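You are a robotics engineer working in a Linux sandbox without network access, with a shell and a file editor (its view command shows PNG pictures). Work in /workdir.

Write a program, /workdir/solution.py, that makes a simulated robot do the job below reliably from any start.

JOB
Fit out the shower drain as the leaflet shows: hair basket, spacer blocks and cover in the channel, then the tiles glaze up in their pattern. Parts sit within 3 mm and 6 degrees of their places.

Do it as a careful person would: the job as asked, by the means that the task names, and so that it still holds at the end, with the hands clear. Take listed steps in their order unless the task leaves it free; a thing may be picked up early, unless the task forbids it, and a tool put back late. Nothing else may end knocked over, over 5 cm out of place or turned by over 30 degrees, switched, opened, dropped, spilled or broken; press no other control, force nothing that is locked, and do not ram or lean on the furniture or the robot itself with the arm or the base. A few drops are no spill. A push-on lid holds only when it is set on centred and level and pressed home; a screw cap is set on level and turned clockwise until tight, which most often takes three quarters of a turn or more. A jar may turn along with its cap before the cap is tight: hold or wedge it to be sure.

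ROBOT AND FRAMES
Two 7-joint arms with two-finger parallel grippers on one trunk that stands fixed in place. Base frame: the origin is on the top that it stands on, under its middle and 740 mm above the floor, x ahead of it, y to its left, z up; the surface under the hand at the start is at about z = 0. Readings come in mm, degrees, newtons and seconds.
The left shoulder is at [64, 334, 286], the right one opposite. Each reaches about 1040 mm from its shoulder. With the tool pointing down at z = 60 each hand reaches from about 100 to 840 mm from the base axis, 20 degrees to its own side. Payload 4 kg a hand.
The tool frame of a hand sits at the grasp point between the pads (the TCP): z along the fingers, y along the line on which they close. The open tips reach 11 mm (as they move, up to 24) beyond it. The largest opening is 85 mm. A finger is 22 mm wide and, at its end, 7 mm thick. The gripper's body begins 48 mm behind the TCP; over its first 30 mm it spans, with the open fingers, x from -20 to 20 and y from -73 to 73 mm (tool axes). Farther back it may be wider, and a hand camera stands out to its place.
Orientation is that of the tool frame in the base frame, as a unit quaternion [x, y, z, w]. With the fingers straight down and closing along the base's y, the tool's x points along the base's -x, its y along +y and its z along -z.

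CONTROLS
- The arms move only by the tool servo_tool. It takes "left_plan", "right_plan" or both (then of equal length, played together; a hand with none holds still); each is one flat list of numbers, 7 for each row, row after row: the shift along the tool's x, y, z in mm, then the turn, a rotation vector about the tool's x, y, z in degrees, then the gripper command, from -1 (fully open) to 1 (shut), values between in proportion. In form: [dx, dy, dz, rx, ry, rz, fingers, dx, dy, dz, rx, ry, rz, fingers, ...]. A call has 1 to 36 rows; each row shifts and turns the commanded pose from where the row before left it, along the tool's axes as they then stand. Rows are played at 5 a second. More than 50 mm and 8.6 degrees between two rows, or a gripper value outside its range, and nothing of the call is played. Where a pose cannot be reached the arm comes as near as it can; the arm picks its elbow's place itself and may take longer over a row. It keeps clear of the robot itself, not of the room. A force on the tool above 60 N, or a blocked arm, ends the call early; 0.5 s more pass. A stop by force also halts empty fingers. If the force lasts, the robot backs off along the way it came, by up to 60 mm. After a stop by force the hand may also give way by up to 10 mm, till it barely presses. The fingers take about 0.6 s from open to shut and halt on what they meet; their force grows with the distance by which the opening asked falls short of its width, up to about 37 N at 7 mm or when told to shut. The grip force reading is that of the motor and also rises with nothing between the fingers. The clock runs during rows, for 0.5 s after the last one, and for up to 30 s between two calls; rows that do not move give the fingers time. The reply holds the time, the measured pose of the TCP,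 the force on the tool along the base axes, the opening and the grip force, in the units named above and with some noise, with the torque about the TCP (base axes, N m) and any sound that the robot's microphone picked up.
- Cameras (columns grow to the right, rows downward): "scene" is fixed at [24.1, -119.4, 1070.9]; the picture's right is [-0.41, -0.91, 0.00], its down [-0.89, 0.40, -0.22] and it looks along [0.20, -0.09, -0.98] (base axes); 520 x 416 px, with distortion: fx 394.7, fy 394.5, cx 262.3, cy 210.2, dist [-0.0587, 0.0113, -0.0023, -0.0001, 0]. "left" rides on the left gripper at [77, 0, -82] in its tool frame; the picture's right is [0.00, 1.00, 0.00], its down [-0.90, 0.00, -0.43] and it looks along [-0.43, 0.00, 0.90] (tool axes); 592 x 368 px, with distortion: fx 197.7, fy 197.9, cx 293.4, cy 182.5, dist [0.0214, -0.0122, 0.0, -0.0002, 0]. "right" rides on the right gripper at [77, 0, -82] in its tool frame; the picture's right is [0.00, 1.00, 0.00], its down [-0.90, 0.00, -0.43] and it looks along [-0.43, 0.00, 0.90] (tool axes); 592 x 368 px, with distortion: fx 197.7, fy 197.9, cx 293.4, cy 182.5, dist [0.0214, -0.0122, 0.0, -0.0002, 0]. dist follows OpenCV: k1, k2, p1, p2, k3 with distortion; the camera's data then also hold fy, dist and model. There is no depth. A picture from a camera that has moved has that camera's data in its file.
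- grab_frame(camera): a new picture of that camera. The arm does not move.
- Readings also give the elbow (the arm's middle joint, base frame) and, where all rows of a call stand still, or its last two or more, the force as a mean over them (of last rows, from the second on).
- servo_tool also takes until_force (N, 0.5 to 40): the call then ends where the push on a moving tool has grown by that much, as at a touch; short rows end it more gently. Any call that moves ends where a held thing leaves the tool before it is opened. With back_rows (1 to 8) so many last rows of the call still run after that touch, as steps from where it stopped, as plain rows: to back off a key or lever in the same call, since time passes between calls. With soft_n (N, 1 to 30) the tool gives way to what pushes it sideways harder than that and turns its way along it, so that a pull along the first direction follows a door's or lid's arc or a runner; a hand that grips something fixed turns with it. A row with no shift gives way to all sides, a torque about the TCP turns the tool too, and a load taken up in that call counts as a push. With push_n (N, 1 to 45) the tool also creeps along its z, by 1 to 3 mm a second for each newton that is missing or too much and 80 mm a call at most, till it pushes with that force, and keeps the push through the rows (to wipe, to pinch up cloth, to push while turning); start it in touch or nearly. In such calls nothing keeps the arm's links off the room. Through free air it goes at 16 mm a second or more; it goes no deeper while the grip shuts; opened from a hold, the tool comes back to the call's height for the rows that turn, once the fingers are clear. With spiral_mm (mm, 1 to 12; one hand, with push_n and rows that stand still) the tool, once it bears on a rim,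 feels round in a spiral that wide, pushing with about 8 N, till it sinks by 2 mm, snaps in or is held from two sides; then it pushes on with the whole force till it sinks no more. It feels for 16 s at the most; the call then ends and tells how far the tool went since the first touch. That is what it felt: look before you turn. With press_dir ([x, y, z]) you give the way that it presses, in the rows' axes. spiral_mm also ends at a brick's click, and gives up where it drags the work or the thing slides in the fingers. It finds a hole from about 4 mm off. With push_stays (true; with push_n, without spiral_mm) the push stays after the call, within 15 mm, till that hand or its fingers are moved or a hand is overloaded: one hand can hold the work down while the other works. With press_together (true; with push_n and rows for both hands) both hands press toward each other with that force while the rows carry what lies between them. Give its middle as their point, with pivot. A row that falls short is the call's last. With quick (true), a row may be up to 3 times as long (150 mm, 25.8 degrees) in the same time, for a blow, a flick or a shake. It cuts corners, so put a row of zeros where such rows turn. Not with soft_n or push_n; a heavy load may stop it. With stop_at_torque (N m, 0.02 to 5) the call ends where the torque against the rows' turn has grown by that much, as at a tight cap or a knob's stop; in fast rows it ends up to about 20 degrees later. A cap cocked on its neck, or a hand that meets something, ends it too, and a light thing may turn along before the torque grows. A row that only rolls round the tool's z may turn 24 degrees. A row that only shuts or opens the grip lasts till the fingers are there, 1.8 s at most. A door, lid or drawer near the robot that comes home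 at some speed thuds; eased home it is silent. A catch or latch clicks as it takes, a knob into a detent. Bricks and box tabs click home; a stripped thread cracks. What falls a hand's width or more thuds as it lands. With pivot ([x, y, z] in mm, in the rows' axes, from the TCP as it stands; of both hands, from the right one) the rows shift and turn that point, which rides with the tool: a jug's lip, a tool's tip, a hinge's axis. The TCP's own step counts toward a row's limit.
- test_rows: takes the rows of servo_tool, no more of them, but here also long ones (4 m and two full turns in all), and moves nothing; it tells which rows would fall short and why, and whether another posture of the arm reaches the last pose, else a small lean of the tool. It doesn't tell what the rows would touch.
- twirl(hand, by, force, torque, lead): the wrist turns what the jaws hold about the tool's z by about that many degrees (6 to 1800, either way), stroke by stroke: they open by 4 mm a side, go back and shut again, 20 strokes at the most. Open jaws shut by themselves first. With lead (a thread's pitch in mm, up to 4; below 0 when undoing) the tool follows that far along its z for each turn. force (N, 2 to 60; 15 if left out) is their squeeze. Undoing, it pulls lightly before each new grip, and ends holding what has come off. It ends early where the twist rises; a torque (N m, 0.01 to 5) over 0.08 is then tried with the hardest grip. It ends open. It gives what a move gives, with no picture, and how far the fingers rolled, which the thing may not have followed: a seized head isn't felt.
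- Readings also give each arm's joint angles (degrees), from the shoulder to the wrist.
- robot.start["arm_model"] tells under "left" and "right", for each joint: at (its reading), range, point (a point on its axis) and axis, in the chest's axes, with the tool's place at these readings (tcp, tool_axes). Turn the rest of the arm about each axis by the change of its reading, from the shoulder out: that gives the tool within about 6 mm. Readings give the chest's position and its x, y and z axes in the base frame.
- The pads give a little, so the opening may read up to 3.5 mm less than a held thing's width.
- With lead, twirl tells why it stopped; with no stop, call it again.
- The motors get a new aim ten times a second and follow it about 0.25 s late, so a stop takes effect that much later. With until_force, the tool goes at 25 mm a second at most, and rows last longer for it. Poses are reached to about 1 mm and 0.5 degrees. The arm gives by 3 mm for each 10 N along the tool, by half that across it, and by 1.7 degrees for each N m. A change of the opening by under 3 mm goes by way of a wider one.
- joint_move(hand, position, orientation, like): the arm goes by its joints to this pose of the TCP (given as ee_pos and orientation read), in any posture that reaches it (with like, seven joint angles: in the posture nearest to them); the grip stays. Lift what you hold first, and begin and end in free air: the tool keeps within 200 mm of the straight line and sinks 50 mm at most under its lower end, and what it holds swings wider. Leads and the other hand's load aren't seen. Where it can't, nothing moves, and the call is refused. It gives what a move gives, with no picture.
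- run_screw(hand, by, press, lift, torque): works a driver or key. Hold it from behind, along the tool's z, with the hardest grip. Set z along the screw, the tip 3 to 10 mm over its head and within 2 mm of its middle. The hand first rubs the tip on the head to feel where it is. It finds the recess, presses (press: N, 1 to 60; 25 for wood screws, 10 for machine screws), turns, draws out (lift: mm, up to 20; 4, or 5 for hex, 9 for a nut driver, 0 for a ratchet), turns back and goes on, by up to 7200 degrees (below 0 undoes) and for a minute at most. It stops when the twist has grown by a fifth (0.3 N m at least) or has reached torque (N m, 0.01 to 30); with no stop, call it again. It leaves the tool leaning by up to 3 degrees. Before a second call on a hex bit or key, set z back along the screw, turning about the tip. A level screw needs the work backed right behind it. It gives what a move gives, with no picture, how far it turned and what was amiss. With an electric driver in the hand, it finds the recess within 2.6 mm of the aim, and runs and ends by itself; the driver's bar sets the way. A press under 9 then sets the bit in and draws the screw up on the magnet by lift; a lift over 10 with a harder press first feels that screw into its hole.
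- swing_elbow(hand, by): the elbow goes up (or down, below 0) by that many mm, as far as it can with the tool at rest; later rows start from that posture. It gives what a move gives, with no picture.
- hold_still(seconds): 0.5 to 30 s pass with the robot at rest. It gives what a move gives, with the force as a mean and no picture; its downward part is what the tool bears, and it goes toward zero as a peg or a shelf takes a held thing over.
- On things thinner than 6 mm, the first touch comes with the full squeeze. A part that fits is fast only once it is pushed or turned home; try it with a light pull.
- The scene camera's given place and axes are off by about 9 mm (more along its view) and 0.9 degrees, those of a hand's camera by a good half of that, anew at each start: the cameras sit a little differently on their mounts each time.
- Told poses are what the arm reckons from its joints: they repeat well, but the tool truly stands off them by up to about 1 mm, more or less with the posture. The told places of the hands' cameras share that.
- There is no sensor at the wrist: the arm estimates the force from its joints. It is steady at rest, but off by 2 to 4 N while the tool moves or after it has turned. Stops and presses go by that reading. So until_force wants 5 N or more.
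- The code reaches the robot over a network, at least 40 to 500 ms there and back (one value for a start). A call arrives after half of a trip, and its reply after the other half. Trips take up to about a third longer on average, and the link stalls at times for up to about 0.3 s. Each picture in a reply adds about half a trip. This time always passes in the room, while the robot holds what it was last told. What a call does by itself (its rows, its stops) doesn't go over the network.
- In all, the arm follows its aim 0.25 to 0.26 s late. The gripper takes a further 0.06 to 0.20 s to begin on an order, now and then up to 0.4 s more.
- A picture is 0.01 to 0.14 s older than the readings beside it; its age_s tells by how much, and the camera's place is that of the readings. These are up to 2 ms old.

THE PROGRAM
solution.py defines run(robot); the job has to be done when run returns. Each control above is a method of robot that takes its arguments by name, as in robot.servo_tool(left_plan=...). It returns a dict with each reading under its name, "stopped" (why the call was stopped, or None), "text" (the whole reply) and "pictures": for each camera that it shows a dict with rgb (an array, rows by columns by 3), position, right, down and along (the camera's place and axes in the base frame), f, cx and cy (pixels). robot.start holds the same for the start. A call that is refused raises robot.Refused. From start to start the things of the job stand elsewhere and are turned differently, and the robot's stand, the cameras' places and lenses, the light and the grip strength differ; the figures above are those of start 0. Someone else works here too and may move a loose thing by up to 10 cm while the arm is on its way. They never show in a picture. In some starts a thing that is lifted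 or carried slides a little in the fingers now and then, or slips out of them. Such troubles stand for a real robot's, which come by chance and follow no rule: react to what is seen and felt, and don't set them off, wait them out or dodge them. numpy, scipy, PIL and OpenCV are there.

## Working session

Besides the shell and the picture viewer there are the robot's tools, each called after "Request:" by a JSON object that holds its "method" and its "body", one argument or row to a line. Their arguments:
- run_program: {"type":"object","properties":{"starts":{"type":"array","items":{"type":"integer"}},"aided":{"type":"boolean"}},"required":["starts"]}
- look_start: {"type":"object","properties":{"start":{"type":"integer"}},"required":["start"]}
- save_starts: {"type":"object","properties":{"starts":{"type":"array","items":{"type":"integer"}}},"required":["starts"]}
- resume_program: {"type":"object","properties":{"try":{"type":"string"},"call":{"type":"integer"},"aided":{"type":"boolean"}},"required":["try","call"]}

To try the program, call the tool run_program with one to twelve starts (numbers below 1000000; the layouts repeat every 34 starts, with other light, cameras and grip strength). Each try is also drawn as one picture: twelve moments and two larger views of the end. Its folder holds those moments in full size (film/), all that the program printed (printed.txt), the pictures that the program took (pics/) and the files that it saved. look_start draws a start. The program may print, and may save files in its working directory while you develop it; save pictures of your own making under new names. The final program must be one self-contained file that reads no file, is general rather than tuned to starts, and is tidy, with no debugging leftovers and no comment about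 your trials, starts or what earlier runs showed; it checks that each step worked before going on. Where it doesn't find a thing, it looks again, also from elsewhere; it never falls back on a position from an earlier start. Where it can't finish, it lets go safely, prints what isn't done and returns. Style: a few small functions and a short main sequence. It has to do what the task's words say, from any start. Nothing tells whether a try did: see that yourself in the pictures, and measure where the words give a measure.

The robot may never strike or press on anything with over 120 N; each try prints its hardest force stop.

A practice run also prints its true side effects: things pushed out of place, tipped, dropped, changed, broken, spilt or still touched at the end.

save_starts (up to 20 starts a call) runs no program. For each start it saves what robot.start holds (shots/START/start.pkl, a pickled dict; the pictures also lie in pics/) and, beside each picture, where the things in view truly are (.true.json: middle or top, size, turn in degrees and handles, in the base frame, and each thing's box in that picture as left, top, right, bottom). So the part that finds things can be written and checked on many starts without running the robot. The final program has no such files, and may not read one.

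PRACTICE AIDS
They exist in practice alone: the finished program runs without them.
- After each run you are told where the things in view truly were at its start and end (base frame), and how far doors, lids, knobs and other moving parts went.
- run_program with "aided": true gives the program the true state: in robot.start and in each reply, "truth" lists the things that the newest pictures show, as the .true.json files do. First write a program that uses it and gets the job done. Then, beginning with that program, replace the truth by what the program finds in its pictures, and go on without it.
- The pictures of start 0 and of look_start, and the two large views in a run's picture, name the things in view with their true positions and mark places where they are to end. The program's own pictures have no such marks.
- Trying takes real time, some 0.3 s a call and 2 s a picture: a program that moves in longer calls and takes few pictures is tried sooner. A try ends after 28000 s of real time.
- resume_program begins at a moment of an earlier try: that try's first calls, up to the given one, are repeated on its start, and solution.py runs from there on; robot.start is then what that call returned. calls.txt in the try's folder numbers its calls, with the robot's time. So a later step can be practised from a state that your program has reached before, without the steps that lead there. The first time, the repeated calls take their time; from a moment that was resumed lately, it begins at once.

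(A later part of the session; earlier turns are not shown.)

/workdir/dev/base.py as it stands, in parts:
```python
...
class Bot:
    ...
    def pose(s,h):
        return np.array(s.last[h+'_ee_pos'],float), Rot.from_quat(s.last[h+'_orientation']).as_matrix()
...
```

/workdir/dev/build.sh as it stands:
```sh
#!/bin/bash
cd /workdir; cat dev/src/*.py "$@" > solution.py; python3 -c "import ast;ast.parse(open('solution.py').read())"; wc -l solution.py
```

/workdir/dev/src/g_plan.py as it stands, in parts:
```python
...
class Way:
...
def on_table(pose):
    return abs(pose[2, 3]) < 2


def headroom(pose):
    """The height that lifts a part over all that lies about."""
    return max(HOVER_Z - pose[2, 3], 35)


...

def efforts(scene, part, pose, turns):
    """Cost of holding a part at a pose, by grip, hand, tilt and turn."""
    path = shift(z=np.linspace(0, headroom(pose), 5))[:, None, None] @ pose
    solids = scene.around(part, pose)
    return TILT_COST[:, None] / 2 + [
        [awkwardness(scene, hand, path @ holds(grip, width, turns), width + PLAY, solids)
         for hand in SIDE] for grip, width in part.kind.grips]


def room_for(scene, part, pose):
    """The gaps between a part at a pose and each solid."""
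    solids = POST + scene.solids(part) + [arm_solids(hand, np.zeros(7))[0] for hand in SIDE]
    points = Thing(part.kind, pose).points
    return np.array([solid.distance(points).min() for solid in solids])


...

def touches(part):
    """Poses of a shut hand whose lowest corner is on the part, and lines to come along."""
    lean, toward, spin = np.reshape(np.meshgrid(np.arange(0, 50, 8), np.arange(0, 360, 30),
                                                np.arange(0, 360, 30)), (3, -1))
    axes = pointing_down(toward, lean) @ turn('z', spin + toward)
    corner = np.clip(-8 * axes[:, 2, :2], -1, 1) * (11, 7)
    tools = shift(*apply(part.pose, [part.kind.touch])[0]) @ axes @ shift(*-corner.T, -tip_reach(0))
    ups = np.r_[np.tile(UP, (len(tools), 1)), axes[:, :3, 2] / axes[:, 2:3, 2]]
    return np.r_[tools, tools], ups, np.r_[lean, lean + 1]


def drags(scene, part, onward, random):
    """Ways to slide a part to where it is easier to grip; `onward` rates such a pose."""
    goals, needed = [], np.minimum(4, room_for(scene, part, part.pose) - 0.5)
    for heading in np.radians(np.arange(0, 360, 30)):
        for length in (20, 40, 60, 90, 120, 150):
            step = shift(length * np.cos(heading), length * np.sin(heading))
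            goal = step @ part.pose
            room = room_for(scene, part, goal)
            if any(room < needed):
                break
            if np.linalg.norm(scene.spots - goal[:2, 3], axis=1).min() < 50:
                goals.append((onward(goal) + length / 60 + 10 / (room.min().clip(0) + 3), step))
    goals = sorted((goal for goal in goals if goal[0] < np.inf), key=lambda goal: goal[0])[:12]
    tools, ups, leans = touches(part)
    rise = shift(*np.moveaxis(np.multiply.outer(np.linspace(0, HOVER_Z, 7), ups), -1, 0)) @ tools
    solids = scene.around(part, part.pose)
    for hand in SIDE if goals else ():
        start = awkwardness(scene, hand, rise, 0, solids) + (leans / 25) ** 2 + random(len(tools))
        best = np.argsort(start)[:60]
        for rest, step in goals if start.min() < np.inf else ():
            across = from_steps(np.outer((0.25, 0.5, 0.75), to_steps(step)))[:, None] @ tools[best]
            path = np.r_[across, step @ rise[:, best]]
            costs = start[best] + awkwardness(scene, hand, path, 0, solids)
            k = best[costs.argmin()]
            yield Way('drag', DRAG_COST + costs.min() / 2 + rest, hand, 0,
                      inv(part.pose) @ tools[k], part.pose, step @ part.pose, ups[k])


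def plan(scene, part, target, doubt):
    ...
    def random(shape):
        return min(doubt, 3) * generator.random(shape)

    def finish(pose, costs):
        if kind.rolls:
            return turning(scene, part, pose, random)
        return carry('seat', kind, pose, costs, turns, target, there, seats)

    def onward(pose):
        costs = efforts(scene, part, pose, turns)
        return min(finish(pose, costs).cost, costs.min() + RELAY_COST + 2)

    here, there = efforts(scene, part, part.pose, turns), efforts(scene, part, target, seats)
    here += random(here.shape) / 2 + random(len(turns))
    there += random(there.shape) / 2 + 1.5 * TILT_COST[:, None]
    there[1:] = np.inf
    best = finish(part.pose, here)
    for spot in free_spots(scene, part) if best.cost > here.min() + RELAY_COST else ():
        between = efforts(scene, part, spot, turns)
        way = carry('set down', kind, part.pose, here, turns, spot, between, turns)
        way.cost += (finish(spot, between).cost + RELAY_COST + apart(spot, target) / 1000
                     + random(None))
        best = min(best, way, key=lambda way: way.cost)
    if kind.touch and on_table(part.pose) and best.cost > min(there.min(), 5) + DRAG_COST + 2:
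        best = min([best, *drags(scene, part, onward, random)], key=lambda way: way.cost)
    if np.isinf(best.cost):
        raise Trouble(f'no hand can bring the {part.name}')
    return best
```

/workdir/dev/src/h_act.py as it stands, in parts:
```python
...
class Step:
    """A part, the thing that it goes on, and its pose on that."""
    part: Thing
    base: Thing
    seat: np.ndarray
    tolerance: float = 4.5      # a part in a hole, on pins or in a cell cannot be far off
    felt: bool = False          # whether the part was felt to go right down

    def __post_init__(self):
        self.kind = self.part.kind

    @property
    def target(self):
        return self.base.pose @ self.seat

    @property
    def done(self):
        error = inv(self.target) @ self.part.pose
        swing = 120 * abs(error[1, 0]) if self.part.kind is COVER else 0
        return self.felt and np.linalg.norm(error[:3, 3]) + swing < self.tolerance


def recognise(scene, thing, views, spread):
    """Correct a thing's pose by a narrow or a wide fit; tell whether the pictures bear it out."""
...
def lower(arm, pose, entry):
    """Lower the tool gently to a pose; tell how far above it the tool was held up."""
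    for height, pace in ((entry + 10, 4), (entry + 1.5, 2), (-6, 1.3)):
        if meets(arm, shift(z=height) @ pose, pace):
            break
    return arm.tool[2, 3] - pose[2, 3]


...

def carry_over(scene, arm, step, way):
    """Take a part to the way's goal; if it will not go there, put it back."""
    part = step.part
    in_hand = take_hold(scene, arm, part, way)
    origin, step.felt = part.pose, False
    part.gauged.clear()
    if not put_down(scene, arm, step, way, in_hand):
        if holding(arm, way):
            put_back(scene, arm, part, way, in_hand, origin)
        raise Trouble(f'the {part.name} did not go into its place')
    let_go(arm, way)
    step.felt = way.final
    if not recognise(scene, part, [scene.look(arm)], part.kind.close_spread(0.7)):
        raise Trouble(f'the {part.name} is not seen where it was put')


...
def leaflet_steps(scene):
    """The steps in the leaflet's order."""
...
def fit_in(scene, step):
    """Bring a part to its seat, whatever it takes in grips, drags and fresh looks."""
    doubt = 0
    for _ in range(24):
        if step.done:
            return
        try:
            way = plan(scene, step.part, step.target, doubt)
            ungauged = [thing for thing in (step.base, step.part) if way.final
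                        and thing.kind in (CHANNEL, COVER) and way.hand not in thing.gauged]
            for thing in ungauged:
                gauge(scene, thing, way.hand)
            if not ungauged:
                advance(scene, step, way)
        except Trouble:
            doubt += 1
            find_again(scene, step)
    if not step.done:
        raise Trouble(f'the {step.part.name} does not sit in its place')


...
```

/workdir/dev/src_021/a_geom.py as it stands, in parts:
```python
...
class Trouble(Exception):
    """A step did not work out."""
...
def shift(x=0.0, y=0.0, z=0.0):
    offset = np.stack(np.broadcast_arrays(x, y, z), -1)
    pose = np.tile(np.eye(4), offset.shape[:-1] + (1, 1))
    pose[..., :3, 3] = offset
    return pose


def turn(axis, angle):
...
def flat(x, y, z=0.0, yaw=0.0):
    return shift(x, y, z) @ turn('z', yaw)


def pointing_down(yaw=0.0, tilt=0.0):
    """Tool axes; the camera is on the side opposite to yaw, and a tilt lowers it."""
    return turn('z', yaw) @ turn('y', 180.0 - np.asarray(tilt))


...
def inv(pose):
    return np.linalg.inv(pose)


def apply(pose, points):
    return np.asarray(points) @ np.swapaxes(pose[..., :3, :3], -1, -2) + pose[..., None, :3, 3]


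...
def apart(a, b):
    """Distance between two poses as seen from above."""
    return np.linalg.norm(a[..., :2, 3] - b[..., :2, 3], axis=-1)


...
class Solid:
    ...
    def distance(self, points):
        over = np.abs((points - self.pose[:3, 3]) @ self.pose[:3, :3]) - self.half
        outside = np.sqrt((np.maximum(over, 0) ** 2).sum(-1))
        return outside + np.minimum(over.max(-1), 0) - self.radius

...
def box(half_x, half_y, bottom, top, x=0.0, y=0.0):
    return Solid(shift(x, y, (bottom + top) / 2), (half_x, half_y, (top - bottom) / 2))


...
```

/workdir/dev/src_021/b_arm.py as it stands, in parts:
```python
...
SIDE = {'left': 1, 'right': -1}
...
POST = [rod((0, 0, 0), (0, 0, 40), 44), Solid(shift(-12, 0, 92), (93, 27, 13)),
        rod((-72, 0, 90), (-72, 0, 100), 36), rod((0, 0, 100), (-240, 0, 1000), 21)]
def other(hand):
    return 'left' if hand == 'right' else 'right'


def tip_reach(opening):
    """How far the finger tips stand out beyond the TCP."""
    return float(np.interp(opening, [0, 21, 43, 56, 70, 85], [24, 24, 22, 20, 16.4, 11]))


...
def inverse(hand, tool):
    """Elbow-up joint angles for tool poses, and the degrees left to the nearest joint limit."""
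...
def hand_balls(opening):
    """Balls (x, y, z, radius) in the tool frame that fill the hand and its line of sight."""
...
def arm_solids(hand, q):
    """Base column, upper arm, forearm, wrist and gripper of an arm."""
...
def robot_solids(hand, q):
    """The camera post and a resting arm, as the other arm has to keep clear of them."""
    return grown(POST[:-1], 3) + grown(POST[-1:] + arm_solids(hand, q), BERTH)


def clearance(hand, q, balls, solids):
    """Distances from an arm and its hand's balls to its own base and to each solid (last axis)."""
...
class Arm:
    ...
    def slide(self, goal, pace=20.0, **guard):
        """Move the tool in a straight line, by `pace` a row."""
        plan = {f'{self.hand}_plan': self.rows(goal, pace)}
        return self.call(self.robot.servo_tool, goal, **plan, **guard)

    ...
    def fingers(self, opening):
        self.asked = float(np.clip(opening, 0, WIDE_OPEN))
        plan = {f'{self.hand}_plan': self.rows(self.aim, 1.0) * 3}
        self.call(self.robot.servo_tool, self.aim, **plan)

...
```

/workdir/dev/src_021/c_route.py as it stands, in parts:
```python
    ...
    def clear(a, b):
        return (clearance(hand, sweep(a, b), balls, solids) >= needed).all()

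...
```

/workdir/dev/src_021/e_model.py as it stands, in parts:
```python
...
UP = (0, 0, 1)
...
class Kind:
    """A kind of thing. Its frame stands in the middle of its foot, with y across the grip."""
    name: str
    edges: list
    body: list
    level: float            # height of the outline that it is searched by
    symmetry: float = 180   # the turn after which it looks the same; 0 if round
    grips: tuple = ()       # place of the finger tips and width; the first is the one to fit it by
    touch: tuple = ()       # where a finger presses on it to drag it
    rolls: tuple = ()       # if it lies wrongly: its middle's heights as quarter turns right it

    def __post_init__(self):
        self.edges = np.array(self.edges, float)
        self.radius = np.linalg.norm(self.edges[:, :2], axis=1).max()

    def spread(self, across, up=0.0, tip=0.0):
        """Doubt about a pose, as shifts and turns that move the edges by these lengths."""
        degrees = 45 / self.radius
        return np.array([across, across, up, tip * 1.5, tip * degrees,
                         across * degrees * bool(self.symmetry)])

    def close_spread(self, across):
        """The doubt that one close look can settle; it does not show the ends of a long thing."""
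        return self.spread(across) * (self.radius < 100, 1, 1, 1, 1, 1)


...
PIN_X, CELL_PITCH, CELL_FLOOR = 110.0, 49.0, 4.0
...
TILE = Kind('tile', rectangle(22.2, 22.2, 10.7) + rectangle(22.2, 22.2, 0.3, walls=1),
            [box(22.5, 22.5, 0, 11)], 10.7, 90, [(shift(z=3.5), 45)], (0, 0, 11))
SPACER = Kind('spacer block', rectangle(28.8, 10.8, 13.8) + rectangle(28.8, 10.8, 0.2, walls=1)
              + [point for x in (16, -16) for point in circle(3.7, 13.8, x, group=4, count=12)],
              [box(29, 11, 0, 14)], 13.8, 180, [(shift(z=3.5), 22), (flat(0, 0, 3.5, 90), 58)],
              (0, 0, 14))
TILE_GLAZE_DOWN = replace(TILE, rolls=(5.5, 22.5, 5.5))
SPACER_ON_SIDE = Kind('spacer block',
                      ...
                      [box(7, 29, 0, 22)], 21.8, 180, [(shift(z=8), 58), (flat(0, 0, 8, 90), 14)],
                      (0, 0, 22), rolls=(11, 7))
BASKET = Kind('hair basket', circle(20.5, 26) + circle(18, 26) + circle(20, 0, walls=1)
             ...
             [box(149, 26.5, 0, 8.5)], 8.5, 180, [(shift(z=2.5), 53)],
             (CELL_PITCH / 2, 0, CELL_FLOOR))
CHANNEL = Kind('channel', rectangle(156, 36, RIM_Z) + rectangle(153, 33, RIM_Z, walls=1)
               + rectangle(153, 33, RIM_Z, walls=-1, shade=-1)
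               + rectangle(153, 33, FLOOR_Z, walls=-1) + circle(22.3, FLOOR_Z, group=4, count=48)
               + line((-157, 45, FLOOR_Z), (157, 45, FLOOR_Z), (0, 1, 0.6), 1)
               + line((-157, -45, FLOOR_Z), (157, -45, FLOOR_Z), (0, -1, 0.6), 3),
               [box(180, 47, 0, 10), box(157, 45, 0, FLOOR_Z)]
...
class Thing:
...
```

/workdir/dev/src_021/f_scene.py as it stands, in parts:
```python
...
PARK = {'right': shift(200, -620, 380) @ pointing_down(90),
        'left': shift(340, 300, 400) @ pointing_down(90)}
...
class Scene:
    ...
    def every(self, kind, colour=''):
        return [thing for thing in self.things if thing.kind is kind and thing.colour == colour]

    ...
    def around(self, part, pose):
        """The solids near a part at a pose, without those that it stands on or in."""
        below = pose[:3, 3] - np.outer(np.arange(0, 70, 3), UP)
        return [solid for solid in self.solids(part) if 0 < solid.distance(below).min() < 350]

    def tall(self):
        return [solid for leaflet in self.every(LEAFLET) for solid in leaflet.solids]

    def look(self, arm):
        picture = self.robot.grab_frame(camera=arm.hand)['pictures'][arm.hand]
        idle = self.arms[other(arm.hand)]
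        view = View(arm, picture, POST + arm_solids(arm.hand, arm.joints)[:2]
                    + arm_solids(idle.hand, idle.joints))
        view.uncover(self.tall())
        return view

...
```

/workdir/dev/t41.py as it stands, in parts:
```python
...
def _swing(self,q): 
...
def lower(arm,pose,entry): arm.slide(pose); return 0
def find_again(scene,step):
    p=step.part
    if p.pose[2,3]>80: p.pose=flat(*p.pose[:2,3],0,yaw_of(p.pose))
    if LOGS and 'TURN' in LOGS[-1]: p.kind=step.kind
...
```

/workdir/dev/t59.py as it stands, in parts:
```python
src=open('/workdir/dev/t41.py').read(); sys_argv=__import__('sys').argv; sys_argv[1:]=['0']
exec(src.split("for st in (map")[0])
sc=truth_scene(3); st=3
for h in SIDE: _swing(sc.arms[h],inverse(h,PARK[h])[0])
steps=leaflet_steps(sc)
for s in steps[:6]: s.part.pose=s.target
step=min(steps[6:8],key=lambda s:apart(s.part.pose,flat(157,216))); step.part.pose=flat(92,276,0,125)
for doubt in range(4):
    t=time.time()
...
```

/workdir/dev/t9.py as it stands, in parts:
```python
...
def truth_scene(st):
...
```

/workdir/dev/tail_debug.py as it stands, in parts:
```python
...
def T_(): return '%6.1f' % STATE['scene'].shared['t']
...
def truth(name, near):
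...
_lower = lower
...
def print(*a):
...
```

```bash
cd /workdir; cp -r dev/src dev/src_025; python3 - <<'EOF'
import re
def sub(f, a, b):
    s=open(f).read(); assert s.count(a)==1,(f,a,s.count(a)); open(f,'w').write(s.replace(a,b))
E='dev/src/e_model.py'; G='dev/src/g_plan.py'; H='dev/src/h_act.py'
sub(E,"    touch: tuple = ()       # where a finger presses on it to drag it\n",
      "    touch: tuple = ()       # where a finger may press on it to drag it, the best place first\n")
sub(E,"[box(22.5, 22.5, 0, 11)], 10.7, 90, [(shift(z=3.5), 45)], (0, 0, 11))",
      "[box(22.5, 22.5, 0, 11)], 10.7, 90, [(shift(z=3.5), 45)],\n            [(x, y, 11) for x in (0, 15, -15) for y in (0, 15, -15)])")
sub(E,"              (0, 0, 14))\n","              [(x, y, 14) for x in (0, 23, -23) for y in (0, 5, -5)])\n")
sub(E,"(0, 0, 22), rolls=(11, 7))","[(0, y, 22) for y in (0, 21, -21)], rolls=(11, 7))")
sub(E,"             (CELL_PITCH / 2, 0, CELL_FLOOR))","             [(side * CELL_PITCH / 2, 0, CELL_FLOOR) for side in (1, -1)])")
sub(G,'''def room_for(scene, part, pose):
    """The gaps between a part at a pose and each solid."""
    solids = POST + scene.solids(part) + [arm_solids(hand, np.zeros(7))[0] for hand in SIDE]
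    points = Thing(part.kind, pose).points
    return np.array([solid.distance(points).min() for solid in solids])
''','''def obstacles(scene, part):
    return POST + scene.solids(part) + [arm_solids(hand, np.zeros(7))[0] for hand in SIDE]


def room_for(scene, part, pose):
    """The gaps between a part at a pose and each solid."""
    points = Thing(part.kind, pose).points
    return np.array([solid.distance(points).min() for solid in obstacles(scene, part)])
''')
s=open(G).read(); a=s.index('def touches(part):'); b=s.index('def drags(')
s=s[:a]+'''def pressing(axes, opening):
    """Tool poses with these axes that put the lowest corner of the finger tips on the origin."""
    corner = np.clip(-8 * axes[..., 2, :2], -1, 1) * (11, 7)
    return axes @ shift(*-corner.T, -tip_reach(opening))


def touches(scene, part):
    """Poses of a shut hand on the part's best or freest place, lines to come along, and costs."""
    places = apply(part.pose, part.kind.touch)
    freest = np.min([solid.distance(places) for solid in obstacles(scene, part)], 0).argmax()
    place, aslant, lean, toward, spin = np.reshape(np.meshgrid(
        np.unique([0, freest]), (0, 1), np.arange(0, 50, 8), *[np.arange(0, 360, 30)] * 2), (5, -1))
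    axes = pointing_down(toward, lean) @ turn('z', spin + toward)
    ups = np.where(aslant[:, None], axes[:, :3, 2] / axes[:, 2:3, 2], UP)
    costs = ((lean + aslant) / 25) ** 2 + 3 * (place > 0)
    return shift(*places[place].T) @ pressing(axes, 0), ups, costs


'''+s[b:]
open(G,'w').write(s)
sub(G,"    tools, ups, leans = touches(part)\n","    tools, ups, odd = touches(scene, part)\n")
sub(G,"solids) + (leans / 25) ** 2 + random(len(tools))","solids) + odd + random(len(tools))")
sub(G,"    best = finish(part.pose, here)\n","""    best = finish(part.pose, here)
    if kind is TILE and not on_table(part.pose):
        best.cost += 10     # it may lie askew, so it is best laid flat on the table first
""")
sub(H,'''    felt: bool = False          # whether the part was felt to go right down
''','''    proud: float = 1.4          # how far a tile's face may be felt to stand too high
    felt: bool = False          # whether the part was felt to go right down
''')
sub(H,'''def carry_over(scene, arm, step, way):''','''def lies_flat(arm, step, way):
    """Feel with the finger tips at both ends of a tile whether it is right down in its cell."""
    arm.fingers(21)
    tool, heights = pressing(shift(*-way.hold[:3, 3]) @ way.hold, 21), []
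    for x in (-16, 16):
        heights.append(lower(arm, step.part.pose @ shift(x, 0, 11) @ tool, 3))
        arm.slide(shift(z=10) @ arm.tool, 5)
    return max(heights) < step.proud


def carry_over(scene, arm, step, way):''')
sub(H,'''    step.felt = way.final
    if not recognise(scene, part, [scene.look(arm)], part.kind.close_spread(0.7)):
        raise Trouble(f'the {part.name} is not seen where it was put')
''','''    step.felt = way.final and part.kind is not TILE
    if not recognise(scene, part, [scene.look(arm)], part.kind.close_spread(0.7)):
        raise Trouble(f'the {part.name} is not seen where it was put')
    if way.final and part.kind is TILE:
        step.felt = lies_flat(arm, step, way)
        if not step.felt:
            part.pose, step.proud = shift(z=1.5) @ part.pose, step.proud + 0.3
            step.base.gauged.clear()
''')
sub(H,'''        if step.done:
            return
        try:''','''        if step.done or doubt > 8:
            break
        try:''')
EOF
dev/build.sh; time python3 dev/t59.py; sed -n 1,40p dev/t9.py
```

```text
1550 solution.py
drag right 13.033422659725776 [167.  146.1] 40.000000000000014 4.374403715133667
drag right 13.150266362113694 [167.  146.1] 40.000000000000014 4.308429956436157
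drag right 13.99143157360315 [167.  146.1] 40.000000000000014 4.319066762924194
drag right 14.239564318999523 [167.  146.1] 40.000000000000014 4.370106935501099
['W:DRAG[r40 13]>', 'W:l10']
exec(open('/workdir/dev/load.py').read())
class R: pass
def truth_scene(st):
    r=R(); r.start=pickle.load(open(f'/workdir/shots/{st}/start.pkl','rb')); sc=Scene(r); tr=truth_of(st)
    jet={22:(594,237),29:(594,237)}.get(st) or [t for t in tr if t['name']=='jet leaflet'][0]['centre']
    sc.things.append(Thing(CHANNEL,flat(jet[0]-299,jet[1]-620,0,90)))
    sc.things.append(Thing(LEAFLET,flat(jet[0]-100,jet[1])))
    for t in tr:
        P=flat(*t['centre'][:2],0,t['yaw']); n=t['name']
        if n=='drain leaflet': sc.things.append(Thing(LEAFLET,P@turn('z',90)@shift(-100)))
        if n=='drain cover': sc.things.append(Thing(COVER,P))
        if n=='hair basket': sc.things.append(Thing(BASKET,P))
        if n=='spacer block': sc.things.append(Thing(SPACER,P@turn('z',90),'orange'))
        if 'tile' in n: sc.things.append(Thing(TILE,P,n.split()[0]))
    places = [thing.pose[:2, 3] for thing in sc.things if thing.kind is not LEAFLET]
    between = np.round([(a + b) / 2 for a in places for b in places], -1)
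    sc.spots = between[np.unique(between // 45, axis=0, return_index=True)[1]]
    sc.ceiling=LOW_THINGS
    return sc
if __name__=='__main__':
  for st in (map(int,sys.argv[1:]) if sys.argv[1:] else range(34)):
    sc=truth_scene(st); C=sc.things[0].pose; t=time.time()
    jobs=[(sc.every(BASKET)[0],C@shift(z=12))]+[(p,C@flat(s*PIN_X,0,46,90)) for p,s in zip(sc.every(SPACER,'orange'),(1,-1))]+[(sc.every(COVER)[0],C@shift(z=60))]
    for k,c in enumerate(PATTERN): jobs+=[(p,C@shift(s*(k+.5)*49,0,63)) for p,s in zip(sc.every(TILE,c),(1,-1))]
    out=f'{st:2d} {C[:2,3]} '
    for p,T in jobs:
        out+=' '+(p.colour if p.kind is TILE else p.kind.name)[0].upper()+':'
        for i in range(3):
            try: c=plan(sc,p,T,0)
            except Trouble: out+='FAIL'; break
            tilt=np.degrees(np.arcsin(-c.hold[2,0])); out+=(f'{c.hand[0]}{tilt:.0f}' if c.width else f'DRAG[{c.hand[0]}{np.degrees(np.arccos(-c.hold[2,2])):.0f} {np.int32(c.goal[:2,3]-p.pose[:2,3])} {c.cost:.0f}]')+('x' if c.width==58 else '')+('' if c.final else '>'); p.pose=c.goal
            if c.final: break
        p.pose=T
    print(out,'%.1fs'%(time.time()-t))
real	0m22.541s
user	0m21.140s
sys	0m1.545s
```

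```bash
cd /workdir; python3 - <<'EOF'
f='dev/src/e_model.py'; s=open(f).read()
s=s.replace("[(side * CELL_PITCH / 2, 0, CELL_FLOOR) for side in (1, -1)])","[(CELL_PITCH / 2, 0, CELL_FLOOR)])"); open(f,'w').write(s)
f='dev/t41.py'; s=open(f).read()
s=s.replace("def find_again(","""_lf=lies_flat
def lies_flat(arm,step,way):
    tool=pressing(shift(*-way.hold[:3,3])@way.hold,21)
    for x in (-16,16):
        T=step.part.pose@shift(x,0,11)@tool; q,room=inverse(arm.hand,T)
        g=clearance(arm.hand,q,hand_balls(21),robot_solids(other(arm.hand),inverse(other(arm.hand),PARK[other(arm.hand)])[0])+sc.tall()).min()
        if room<4 or g<4: LOGS.append('TIGHT(%.0f %.0f)'%(room,g))
    return _lf(arm,step,way)
def find_again(""",1); open(f,'w').write(s)
EOF
dev/build.sh
cat > dev/t60.py <<'EOF'
# parts against the bases and the post
src=open('/workdir/dev/t41.py').read(); sys_argv=__import__('sys').argv; part_k=int(sys_argv[1]); sys_argv[1:]=['0']
exec(src.split("for st in (map")[0])
for st,(cx,cy,r),angs in ((3,(60,330,40),(-120,-90,-60,-20,20)),(3,(60,-330,40),(-120,-80,-40,0,40,80,120)),(3,(0,0,43),(-80,-40,0,40,80))):
  for a in angs:
    sc=truth_scene(st); LOGS.clear(); t=time.time()
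    for h in SIDE: _swing(sc.arms[h],inverse(h,PARK[h])[0])
    steps=leaflet_steps(sc); step=steps[part_k]
    for s in steps[:part_k]: s.part.pose=s.target
    half={0:20.5,1:11}.get(part_k,22.5)
    step.part.pose=flat(cx,cy,0,a)@shift(r+half)@turn('z',90)
    try: fit_in(sc,step)
    except Trouble as e: LOGS.append('FAIL')
    print(part_k,(cx,cy),a,' '.join(LOGS),'%.0fs'%(time.time()-t),flush=True)
EOF
(python3 dev/t41.py 0 > /tmp/dry0.txt 2>&1 &) ; timeout 560 python3 dev/t60.py 8; cat /tmp/dry0.txt | cut -c1-200
```

```text
1550 solution.py
8 (60, 330) -120 B:DRAG[l48 12]> B:r0 3s
8 (60, 330) -90 B:DRAG[r40 12]> B:r0 4s
8 (60, 330) -60 B:DRAG[r40 11]> B:r0 4s
8 (60, 330) -20 B:DRAG[r40 12]> B:r0 3s
8 (60, 330) 20 B:DRAG[l40 12]> B:r0 2s
8 (60, -330) -120 FAIL 1s
8 (60, -330) -80 FAIL 1s
8 (60, -330) -40 FAIL 1s
8 (60, -330) 0 FAIL 25s
8 (60, -330) 40 B:DRAG[l40 13]> B:l10 4s
8 (60, -330) 80 B:DRAG[l32 12]> B:l0 5s
8 (60, -330) 120 B:DRAG[l40 12]> B:l0 4s
8 (0, 0) -80 B:l17 4s
8 (0, 0) -40 B:DRAG[l40 10]> B:l0 8s
8 (0, 0) 0 B:DRAG[r40 11]> B:r0 9s
8 (0, 0) 40 B:DRAG[r16 9]> B:r0 9s
8 (0, 0) 80 B:r17 4s
0 [ 295. -483.] H:l-31 S:l0x> S:r10 S:DRAG[l24 10]> S:r-17 C:r0 G:r0 G:r17 W:r0 W:r0 B:l-10 B:r0 11s
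1 [ 295. -383.] H:r10 S:l0 S:r24 C:r10 G:l-10 G:r0 W:l0 W:r0 B:l0 B:r0 4s
2 [ 295. -383.] H:r10 S:l-10x> S:l0 S:r17 C:r10 G:l-10 G:r10 W:l0 W:r0 B:l0 B:r0 10s
3 [ 195. -183.] H:l0 S:DRAG[l16 8]> S:l10 S:l0 C:l0 G:DRAG[r32 9]> G:l0 G:l0 W:r0 W:r-24 TIGHT(1 39) B:r0 B:l0 19s
4 [ 295. -483.] H:r10 S:r10 S:l17x> S:r0 C:r0 G:r10 G:r17 W:l17 W:r0 B:l-10 B:r0 9s
5 [ 195. -183.] H:r10 S:l0 S:DRAG[l16 8]> S:l0 C:l0 G:l10 G:r-17 TIGHT(3 53) W:r0 W:l0 B:l0 B:l0 14s
6 [ 245. -283.] H:l0 S:l0 S:r10 C:l0 G:l0 G:l0 W:l0 W:l-10 B:l0 B:l-10 TIGHT(-15 53) 2s
7 [ 295. -383.] H:r10 S:l0 S:r24 C:r10 G:l-10 G:r0 W:l10 W:r0 B:l0 B:r0 3s
8 [ 295. -383.] H:l-10 S:l0 S:r17 C:r10 G:l-10 G:r0 W:l-10 W:r0 B:l0 B:r0 2s
9 [ 295. -383.] H:r10 S:l10 S:r17 C:DRAG[r0 9]> C:r10 G:l-10 G:r0 W:l-24 W:r10 B:l0 B:r17 8s
10 [ 195. -383.] H:l-10 S:r31x> S:l0 S:r10 C:l-31 G:l0 TIGHT(1 9) G:l-10 TIGHT(-0 9) W:l0 W:l-17 TIGHT(-15 7) B:l0 B:r10 9s
```

```bash
cd /workdir; pkill -f t41.py; python3 - <<'EOF'
def sub(f, a, b):
    s=open(f).read(); assert s.count(a)==1,(f,a,s.count(a)); open(f,'w').write(s.replace(a,b))
G='dev/src/g_plan.py'
sub(G,'''def efforts(scene, part, pose, turns):
    """Cost of holding a part at a pose, by grip, hand, tilt and turn."""
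    path = shift(z=np.linspace(0, headroom(pose), 5))[:, None, None] @ pose
    solids = scene.around(part, pose)
''','''def efforts(scene, part, pose, turns, sway=0):
    """Cost of holding a part at a pose and of swaying over it, by grip, hand, tilt and turn."""
    path = shift(z=np.linspace(0, headroom(pose), 5)) @ pose @ shift([0, 0, sway, -sway, 0])
    path, solids = path[:, None, None], scene.around(part, pose)
''')
sub(G,'''    here, there = efforts(scene, part, part.pose, turns), efforts(scene, part, target, seats)
''','''    here = efforts(scene, part, part.pose, turns)
    there = efforts(scene, part, target, seats, sway=25 * (kind is TILE))
''')
EOF
dev/build.sh
cat > dev/t61.py <<'EOF'
# parts moved <=100 mm to lie against a base or the post
src=open('/workdir/dev/t41.py').read(); sys_argv=__import__('sys').argv; sys_argv[1:]=['0']
exec(src.split("for st in (map")[0])
rng=np.random.default_rng(1)
for st in range(34):
  sc=truth_scene(st); cases=[]
  for k,step in enumerate(leaflet_steps(sc)):
    if k==3: continue
    half={0:20.5,1:11,2:11}.get(k,22.5)
    for cx,cy,r in ((60,330,40),(60,-330,40),(0,0,43)):
        Ps=[flat(cx,cy,0,a)@shift(r+half)@turn('z',90) for a in range(0,360,10)]
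        Ps=[P for P in Ps if apart(P,step.part.pose)<100 and min(s.distance(Thing(step.kind,P).points).min() for s in sc.solids(step.part))>0]
        if Ps: cases.append((k,Ps[rng.integers(len(Ps))]))
  for j in rng.permutation(len(cases))[:2]:
    k,P=cases[j]
    sc=truth_scene(st); LOGS.clear(); t=time.time()
    for h in SIDE: _swing(sc.arms[h],inverse(h,PARK[h])[0])
    steps=leaflet_steps(sc); step=steps[k]
    for s in steps[:k]: s.part.pose=s.target
    was=step.part.pose[:2,3]; step.part.pose=P
    try: fit_in(sc,step)
    except Trouble as e: LOGS.append('FAIL')
    print(st,k,len(cases),was,P[:2,3].round(),' '.join(LOGS),'%.0fs'%(time.time()-t),flush=True)
EOF
(python3 dev/t41.py 0 > /tmp/dry0.txt 2>&1 &) ; timeout 560 python3 dev/t61.py; cat /tmp/dry0.txt | cut -c1-200
```

```text
1551 solution.py
0 1 2 [ -27. -207.] [  27. -291.] FAIL 28s
0 0 2 [  81. -224.] [  71. -270.] FAIL 1s
1 1 1 [ 194. -356.] [ 110. -339.] FAIL 24s
2 2 2 [   9. -117.] [-35. -41.] S:DRAG[r48 14]> [3 7s] S:r-10 13s
2 1 2 [ 189. -402.] [  99. -363.] FAIL 23s
3 6 4 [ 98. 100.] [57. 33.] W:DRAG[r32 11]> W:r10 9s
3 7 4 [157. 216.] [114. 299.] W:DRAG[r40 14]> W:l17 8s
4 6 2 [ 170. -331.] [ 100. -282.] W:DRAG[l40 13]> W:l-17 7s
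4 2 2 [  40. -225.] [  77. -282.] FAIL 38s
5 1 5 [  28. -135.] [-18. -51.] S:DRAG[l24 11]> S:l0 8s
5 5 5 [ -8. 208.] [ 60. 268.] G:DRAG[l40 14]> G:r-17 TIGHT(3 53) 8s
6 6 1 [144. -35.] [ 50. -42.] W:DRAG[l32 10]> W:l10 8s
7 6 2 [ 180. -333.] [ 122. -319.] W:DRAG[l40 11]> W:l-10 6s
7 2 2 [ 132. -208.] [  77. -282.] FAIL 33s
8 0 2 [  59. -104.] [-11. -63.] H:l24 3s
8 6 2 [ 191. -369.] [ 100. -378.] W:DRAG[r48 13]> W:l-10 3s
9 9 3 [107.  30.] [50. 42.] B:DRAG[r16 10]> B:r10 5s
9 1 3 [ 156. -254.] [ 110. -321.] FAIL 32s
10 1 2 [  57. -428.] [  60. -381.] FAIL 17s
10 6 2 [  22. -123.] [-22. -62.] W:DRAG[l32 9]> W:l0 7s
11 7 1 [  91. -126.] [ 50. -42.] W:DRAG[l32 11]> W:r10 7s
12 5 2 [ 162. -210.] [ 108. -290.] G:DRAG[l40 13]> G:r10 6s
12 0 2 [ 42. -96.] [64.  0.] FAIL 1s
13 5 2 [ 205. -290.] [ 119. -309.] G:DRAG[l40 13]> G:r10 9s
13 6 2 [ 83. -83.] [65. 11.] W:DRAG[r48 12]> W:r0 4s
14 6 2 [ 29. 128.] [-33.  57.] W:DRAG[r32 11]> W:r10 6s
14 0 2 [  -3. -161.] [ 11. -63.] H:l17 1s
15 2 3 [ 141. -215.] [  77. -282.] FAIL 29s
15 6 3 [129.  96.] [50. 42.] W:DRAG[r16 10]> W:l0 7s
16 5 2 [  92. -120.] [ 11. -65.] G:l24 3s
16 4 2 [ 172. -430.] [ 114. -361.] G:DRAG[r40 14]> G:l-17 4s
17 0 1 [ 69. -71.] [ 63. -11.] FAIL 2s
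18 0 2 [142. -80.] [ 55. -32.] FAIL 2s
18 7 2 [   3. -103.] [-11. -65.] W:l24> W:r0 3s
19 0 3 [  95. -108.] [ 32. -55.] H:l17 1s
19 5 3 [139.  67.] [62. 22.] G:DRAG[r24 11]> G:r10 7s
20 1 3 [ -23. -122.] [ 18. -51.] S:DRAG[l40 11]> S:l0 8s
20 2 3 [ 139. -268.] [  93. -291.] FAIL 37s
21 8 1 [105.  17.] [66.  0.] B:DRAG[r48 10]> B:l0 6s
22 2 1 [ 166. -316.] [  99. -363.] FAIL 20s
23 7 3 [ 173. -387.] [  91. -384.] W:DRAG[r40 15]> W:r24 7s
23 0 3 [  31. -113.] [ 22. -60.] H:l17 1s
24 7 2 [135.  41.] [ 62. -22.] W:DRAG[l24 11]> W:l-10 9s
24 5 2 [ 93. -87.] [ 57. -33.] G:DRAG[l32 10]> G:l0 8s
25 5 3 [ 162. -370.] [ 114. -299.] G:DRAG[l40 12]> G:l-17 6s
25 0 3 [  25. -147.] [ 22. -60.] H:l17 1s
26 2 3 [ 200. -375.] [ 108. -347.] FAIL 25s
26 1 3 [  17. -198.] [  43. -282.] FAIL 32s
27 6 2 [ 127. -241.] [ 122. -319.] W:DRAG[l40 13]> W:l-17 5s
0 [ 295. -483.] H:l-31 S:l0x> S:r10 S:DRAG[l24 10]> S:r-17 C:r0 G:r0 G:r17 W:r0 W:r0 B:l-10 B:r0 12s
1 [ 295. -383.] H:r10 S:l0 S:r24 C:r10 G:l-10 G:r0 W:l0 W:r0 B:l0 B:r0 4s
2 [ 295. -383.] H:r10 S:l-10x> S:l0 S:r17 C:r10 G:l-10 G:r10 W:l0 W:r0 B:l0 B:r0 10s
3 [ 195. -183.] H:l0 S:DRAG[l16 8]> S:l10 S:l0 C:l0 G:DRAG[r32 9]> G:l0 G:l0 W:r10 W:l24 B:r0 B:l0 20s
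4 [ 295. -483.] H:r10 S:r10 S:l17x> S:r0 C:r0 G:r10 G:r17 W:l17 W:r0 B:l-10 B:r0 13s
5 [ 195. -183.] H:r10 S:l0 S:DRAG[l16 8]> S:l0 C:l0 G:l10 G:r-17 TIGHT(3 53) W:r0 W:l0 B:l0 B:l0 19s
6 [ 245. -283.] H:l0 S:l0 S:r10 C:l0 G:l0 G:l0 W:l0 W:l-10 B:l0 B:l-17 2s
7 [ 295. -383.] H:r10 S:l0 S:r24 C:r10 G:l-10 G:r0 W:l10 W:r0 B:l0 B:r0 4s
8 [ 295. -383.] H:l-10 S:l0 S:r17 C:r10 G:l-10 G:r0 W:l-10 W:r0 B:l0 B:r0 3s
9 [ 295. -383.] H:r10 S:l10 S:r17 C:DRAG[r0 9]> C:r10 G:l-10 G:r0 W:l-24 W:r10 B:l0 B:r17 9s
10 [ 195. -383.] H:l-10 S:r31x> S:l0 S:r10 C:l-31 G:l-10 G:l-17 W:l0 W:r17 TIGHT(4 72) B:l0 B:r10 15s
11 [ 295. -383.] H:r10 S:l0 S:r17 C:DRAG[r8 10]> C:l-10 G:l-10 G:r0 W:l0 W:l-31 B:l0 B:r-10 9s
12 [ 295. -483.] H:r10 S:r10 S:r0 C:r10 G:r0 G:r24 W:r0 W:r0 B:l-10 B:r0 4s
13 [ 295. -483.] H:r17 S:r24 S:r0 C:r0 G:r0 G:r24 W:l17 W:r0 B:l-10 B:r0 10s
14 [ 195. -233.] H:l0 S:l0 S:l0 C:DRAG[l8 8]> C:l0 G:l0 G:l0 W:r10 W:l-10 B:l0 B:l-10 10s
15 [ 245. -333.] H:l0 S:l0 S:r24 C:l-10 G:l0 G:l10 W:l10 W:l-17 B:l0 B:r-10 7s
16 [ 295. -383.] H:r10 S:l0 S:DRAG[l8 15]> S:l0x> S:r0 C:r10 G:r24 G:r10 W:l0 W:r0 B:l0 B:r0 10s
17 [ 295. -383.] H:l10 S:l0 S:r24 C:DRAG[r0 10]> C:r10 G:l-10 G:r10 W:l0 W:r-10 B:l0 B:r0 12s
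18 [ 295. -383.] H:r10 S:l0 S:DRAG[l16 12]> S:l-24> S:r0 C:r10 G:l-10 G:l-17 W:l0 W:l10> W:r0 B:l0 B:r0 16s
19 [ 295. -383.] H:r10 S:l10x> S:l0 S:r0 C:r10 G:l-10 G:r0 W:l0 W:r10 B:l0 B:r0 6s
20 [ 245. -433.] H:r10 S:l-10 S:l17> S:r0 C:r10 G:l-17 G:r10 W:DRAG[l24 8]> W:l-10 W:r10 B:l0 B:r10 22s
21 [ 295. -383.] H:l-10 S:l0 S:r38> S:r0 C:r10 G:l-10 G:r0 W:l0 W:r0 B:r17 B:r0 10s
22 [ 295. -383.] H:l-10 S:l0 S:l10> S:r0 C:r10 G:l-10 G:r0 W:l0 W:r0 B:l0 B:r0 5s
23 [ 295. -383.] H:l-10 S:l0 S:r10 C:r10 G:l-10 G:r10 W:l0 W:l-31 B:l0 B:r0 5s
24 [ 245. -283.] H:l0 S:l0 S:r10 C:l-10 G:l0 G:l0 W:l0 W:l-10 B:l0 B:l-17 2s
25 [ 295. -383.] H:l-10 S:l0 S:l-10> S:r0 C:r10 G:l-10 G:DRAG[l24 10]> G:l-17 W:l0 W:r0 B:l0 B:r0 13s
26 [ 295. -483.] H:r0 S:l0x> S:r10 S:l-10> S:r0 C:r0 G:r0 G:r10 W:l17 W:r0 B:l-10 B:r0 9s
27 [ 295. -483.] H:r0 S:r10 S:r24 C:r10 G:r0 G:r0 W:l17 W:r0 B:l-10 B:r10 6s
28 [ 295. -483.] H:r10 S:r10 S:r10x> S:r10 C:r0 G:r0 G:r0 W:l17 W:r0 B:l-10 B:l0> B:r0 15s
29 [ 295. -383.] H:l-10 S:l0 S:DRAG[l24 12]> S:l-17> S:r0 C:r10 G:l-10 G:r0 W:l0 W:r10 B:l17 B:r0 11s
30 [ 245. -283.] H:l0 S:l0 S:r10 C:l0 G:l-24 G:l0 W:l0 W:l-10 B:l0 B:l-17 2s
31 [ 295. -383.] H:r10 S:l0 S:r0 C:r10 G:l-10 G:r10 W:l0 W:r0 B:l0 B:DRAG[l16 9]> B:r0 8s
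32 [ 295. -383.] H:r10 S:l0 S:l0> S:r0 C:r10 G:l-10 G:DRAG[l16 10]> G:l-17 W:l0 W:r10 B:l0 B:r0 9s
33 [ 295. -383.] H:r10 S:l0 S:r10 C:r10 G:l-10 G:r0 W:l0 W:l17> W:r0 B:l0 B:r0 12s
```

```bash
cd /workdir; cat > dev/tail_proud.py <<'EOF'

# ---- forced misplacement of some tiles, and touch readings
_fh2 = feel_home; FAULT = {}
def feel_home(arm, step, way, goal, in_hand):
    if way.final and step.part.kind is TILE and id(step) not in FAULT:
        if not FAULT:
            seed = int(abs(STATE['scene'].every(CHANNEL)[0].pose[0, 3]) * 1000) % 9973
            r = np.random.default_rng(seed); STATE['faults'] = dict(zip(r.permutation(6)[:2].tolist(), [(r.choice([-2.3, 2.3]), 0), [(0, r.choice([-2.3, 2.3])), (r.choice([-2.3, 2.3]), 0)][int(r.random() < 0.3)]]))
        off = STATE['faults'].get(len(FAULT)); FAULT[id(step)] = off
        if off:
            print(T_(), 'FAULT', off, 'up %.1f' % _lower(arm, goal @ shift(*off) @ inv(in_hand), 4.4)); return True
    return _fh2(arm, step, way, goal, in_hand)
_lf = lies_flat
def lies_flat(arm, step, way):
    global lower
    hs, keep = [], lower
    def spy(*a): hs.append(keep(*a)); return hs[-1]
    lower = spy
    try: ok = _lf(arm, step, way)
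    finally: lower = keep
    print(T_(), 'TOUCH', arm.hand[0], 'lean %.0f' % np.degrees(np.arcsin(-way.hold[2, 0])), step.part.name, ok, np.round(hs, 2), truth(step.part.name, step.part.pose))
    return ok
EOF
dev/build.sh dev/tail_debug.py dev/tail_proud.py
```

```text
1684 solution.py
```

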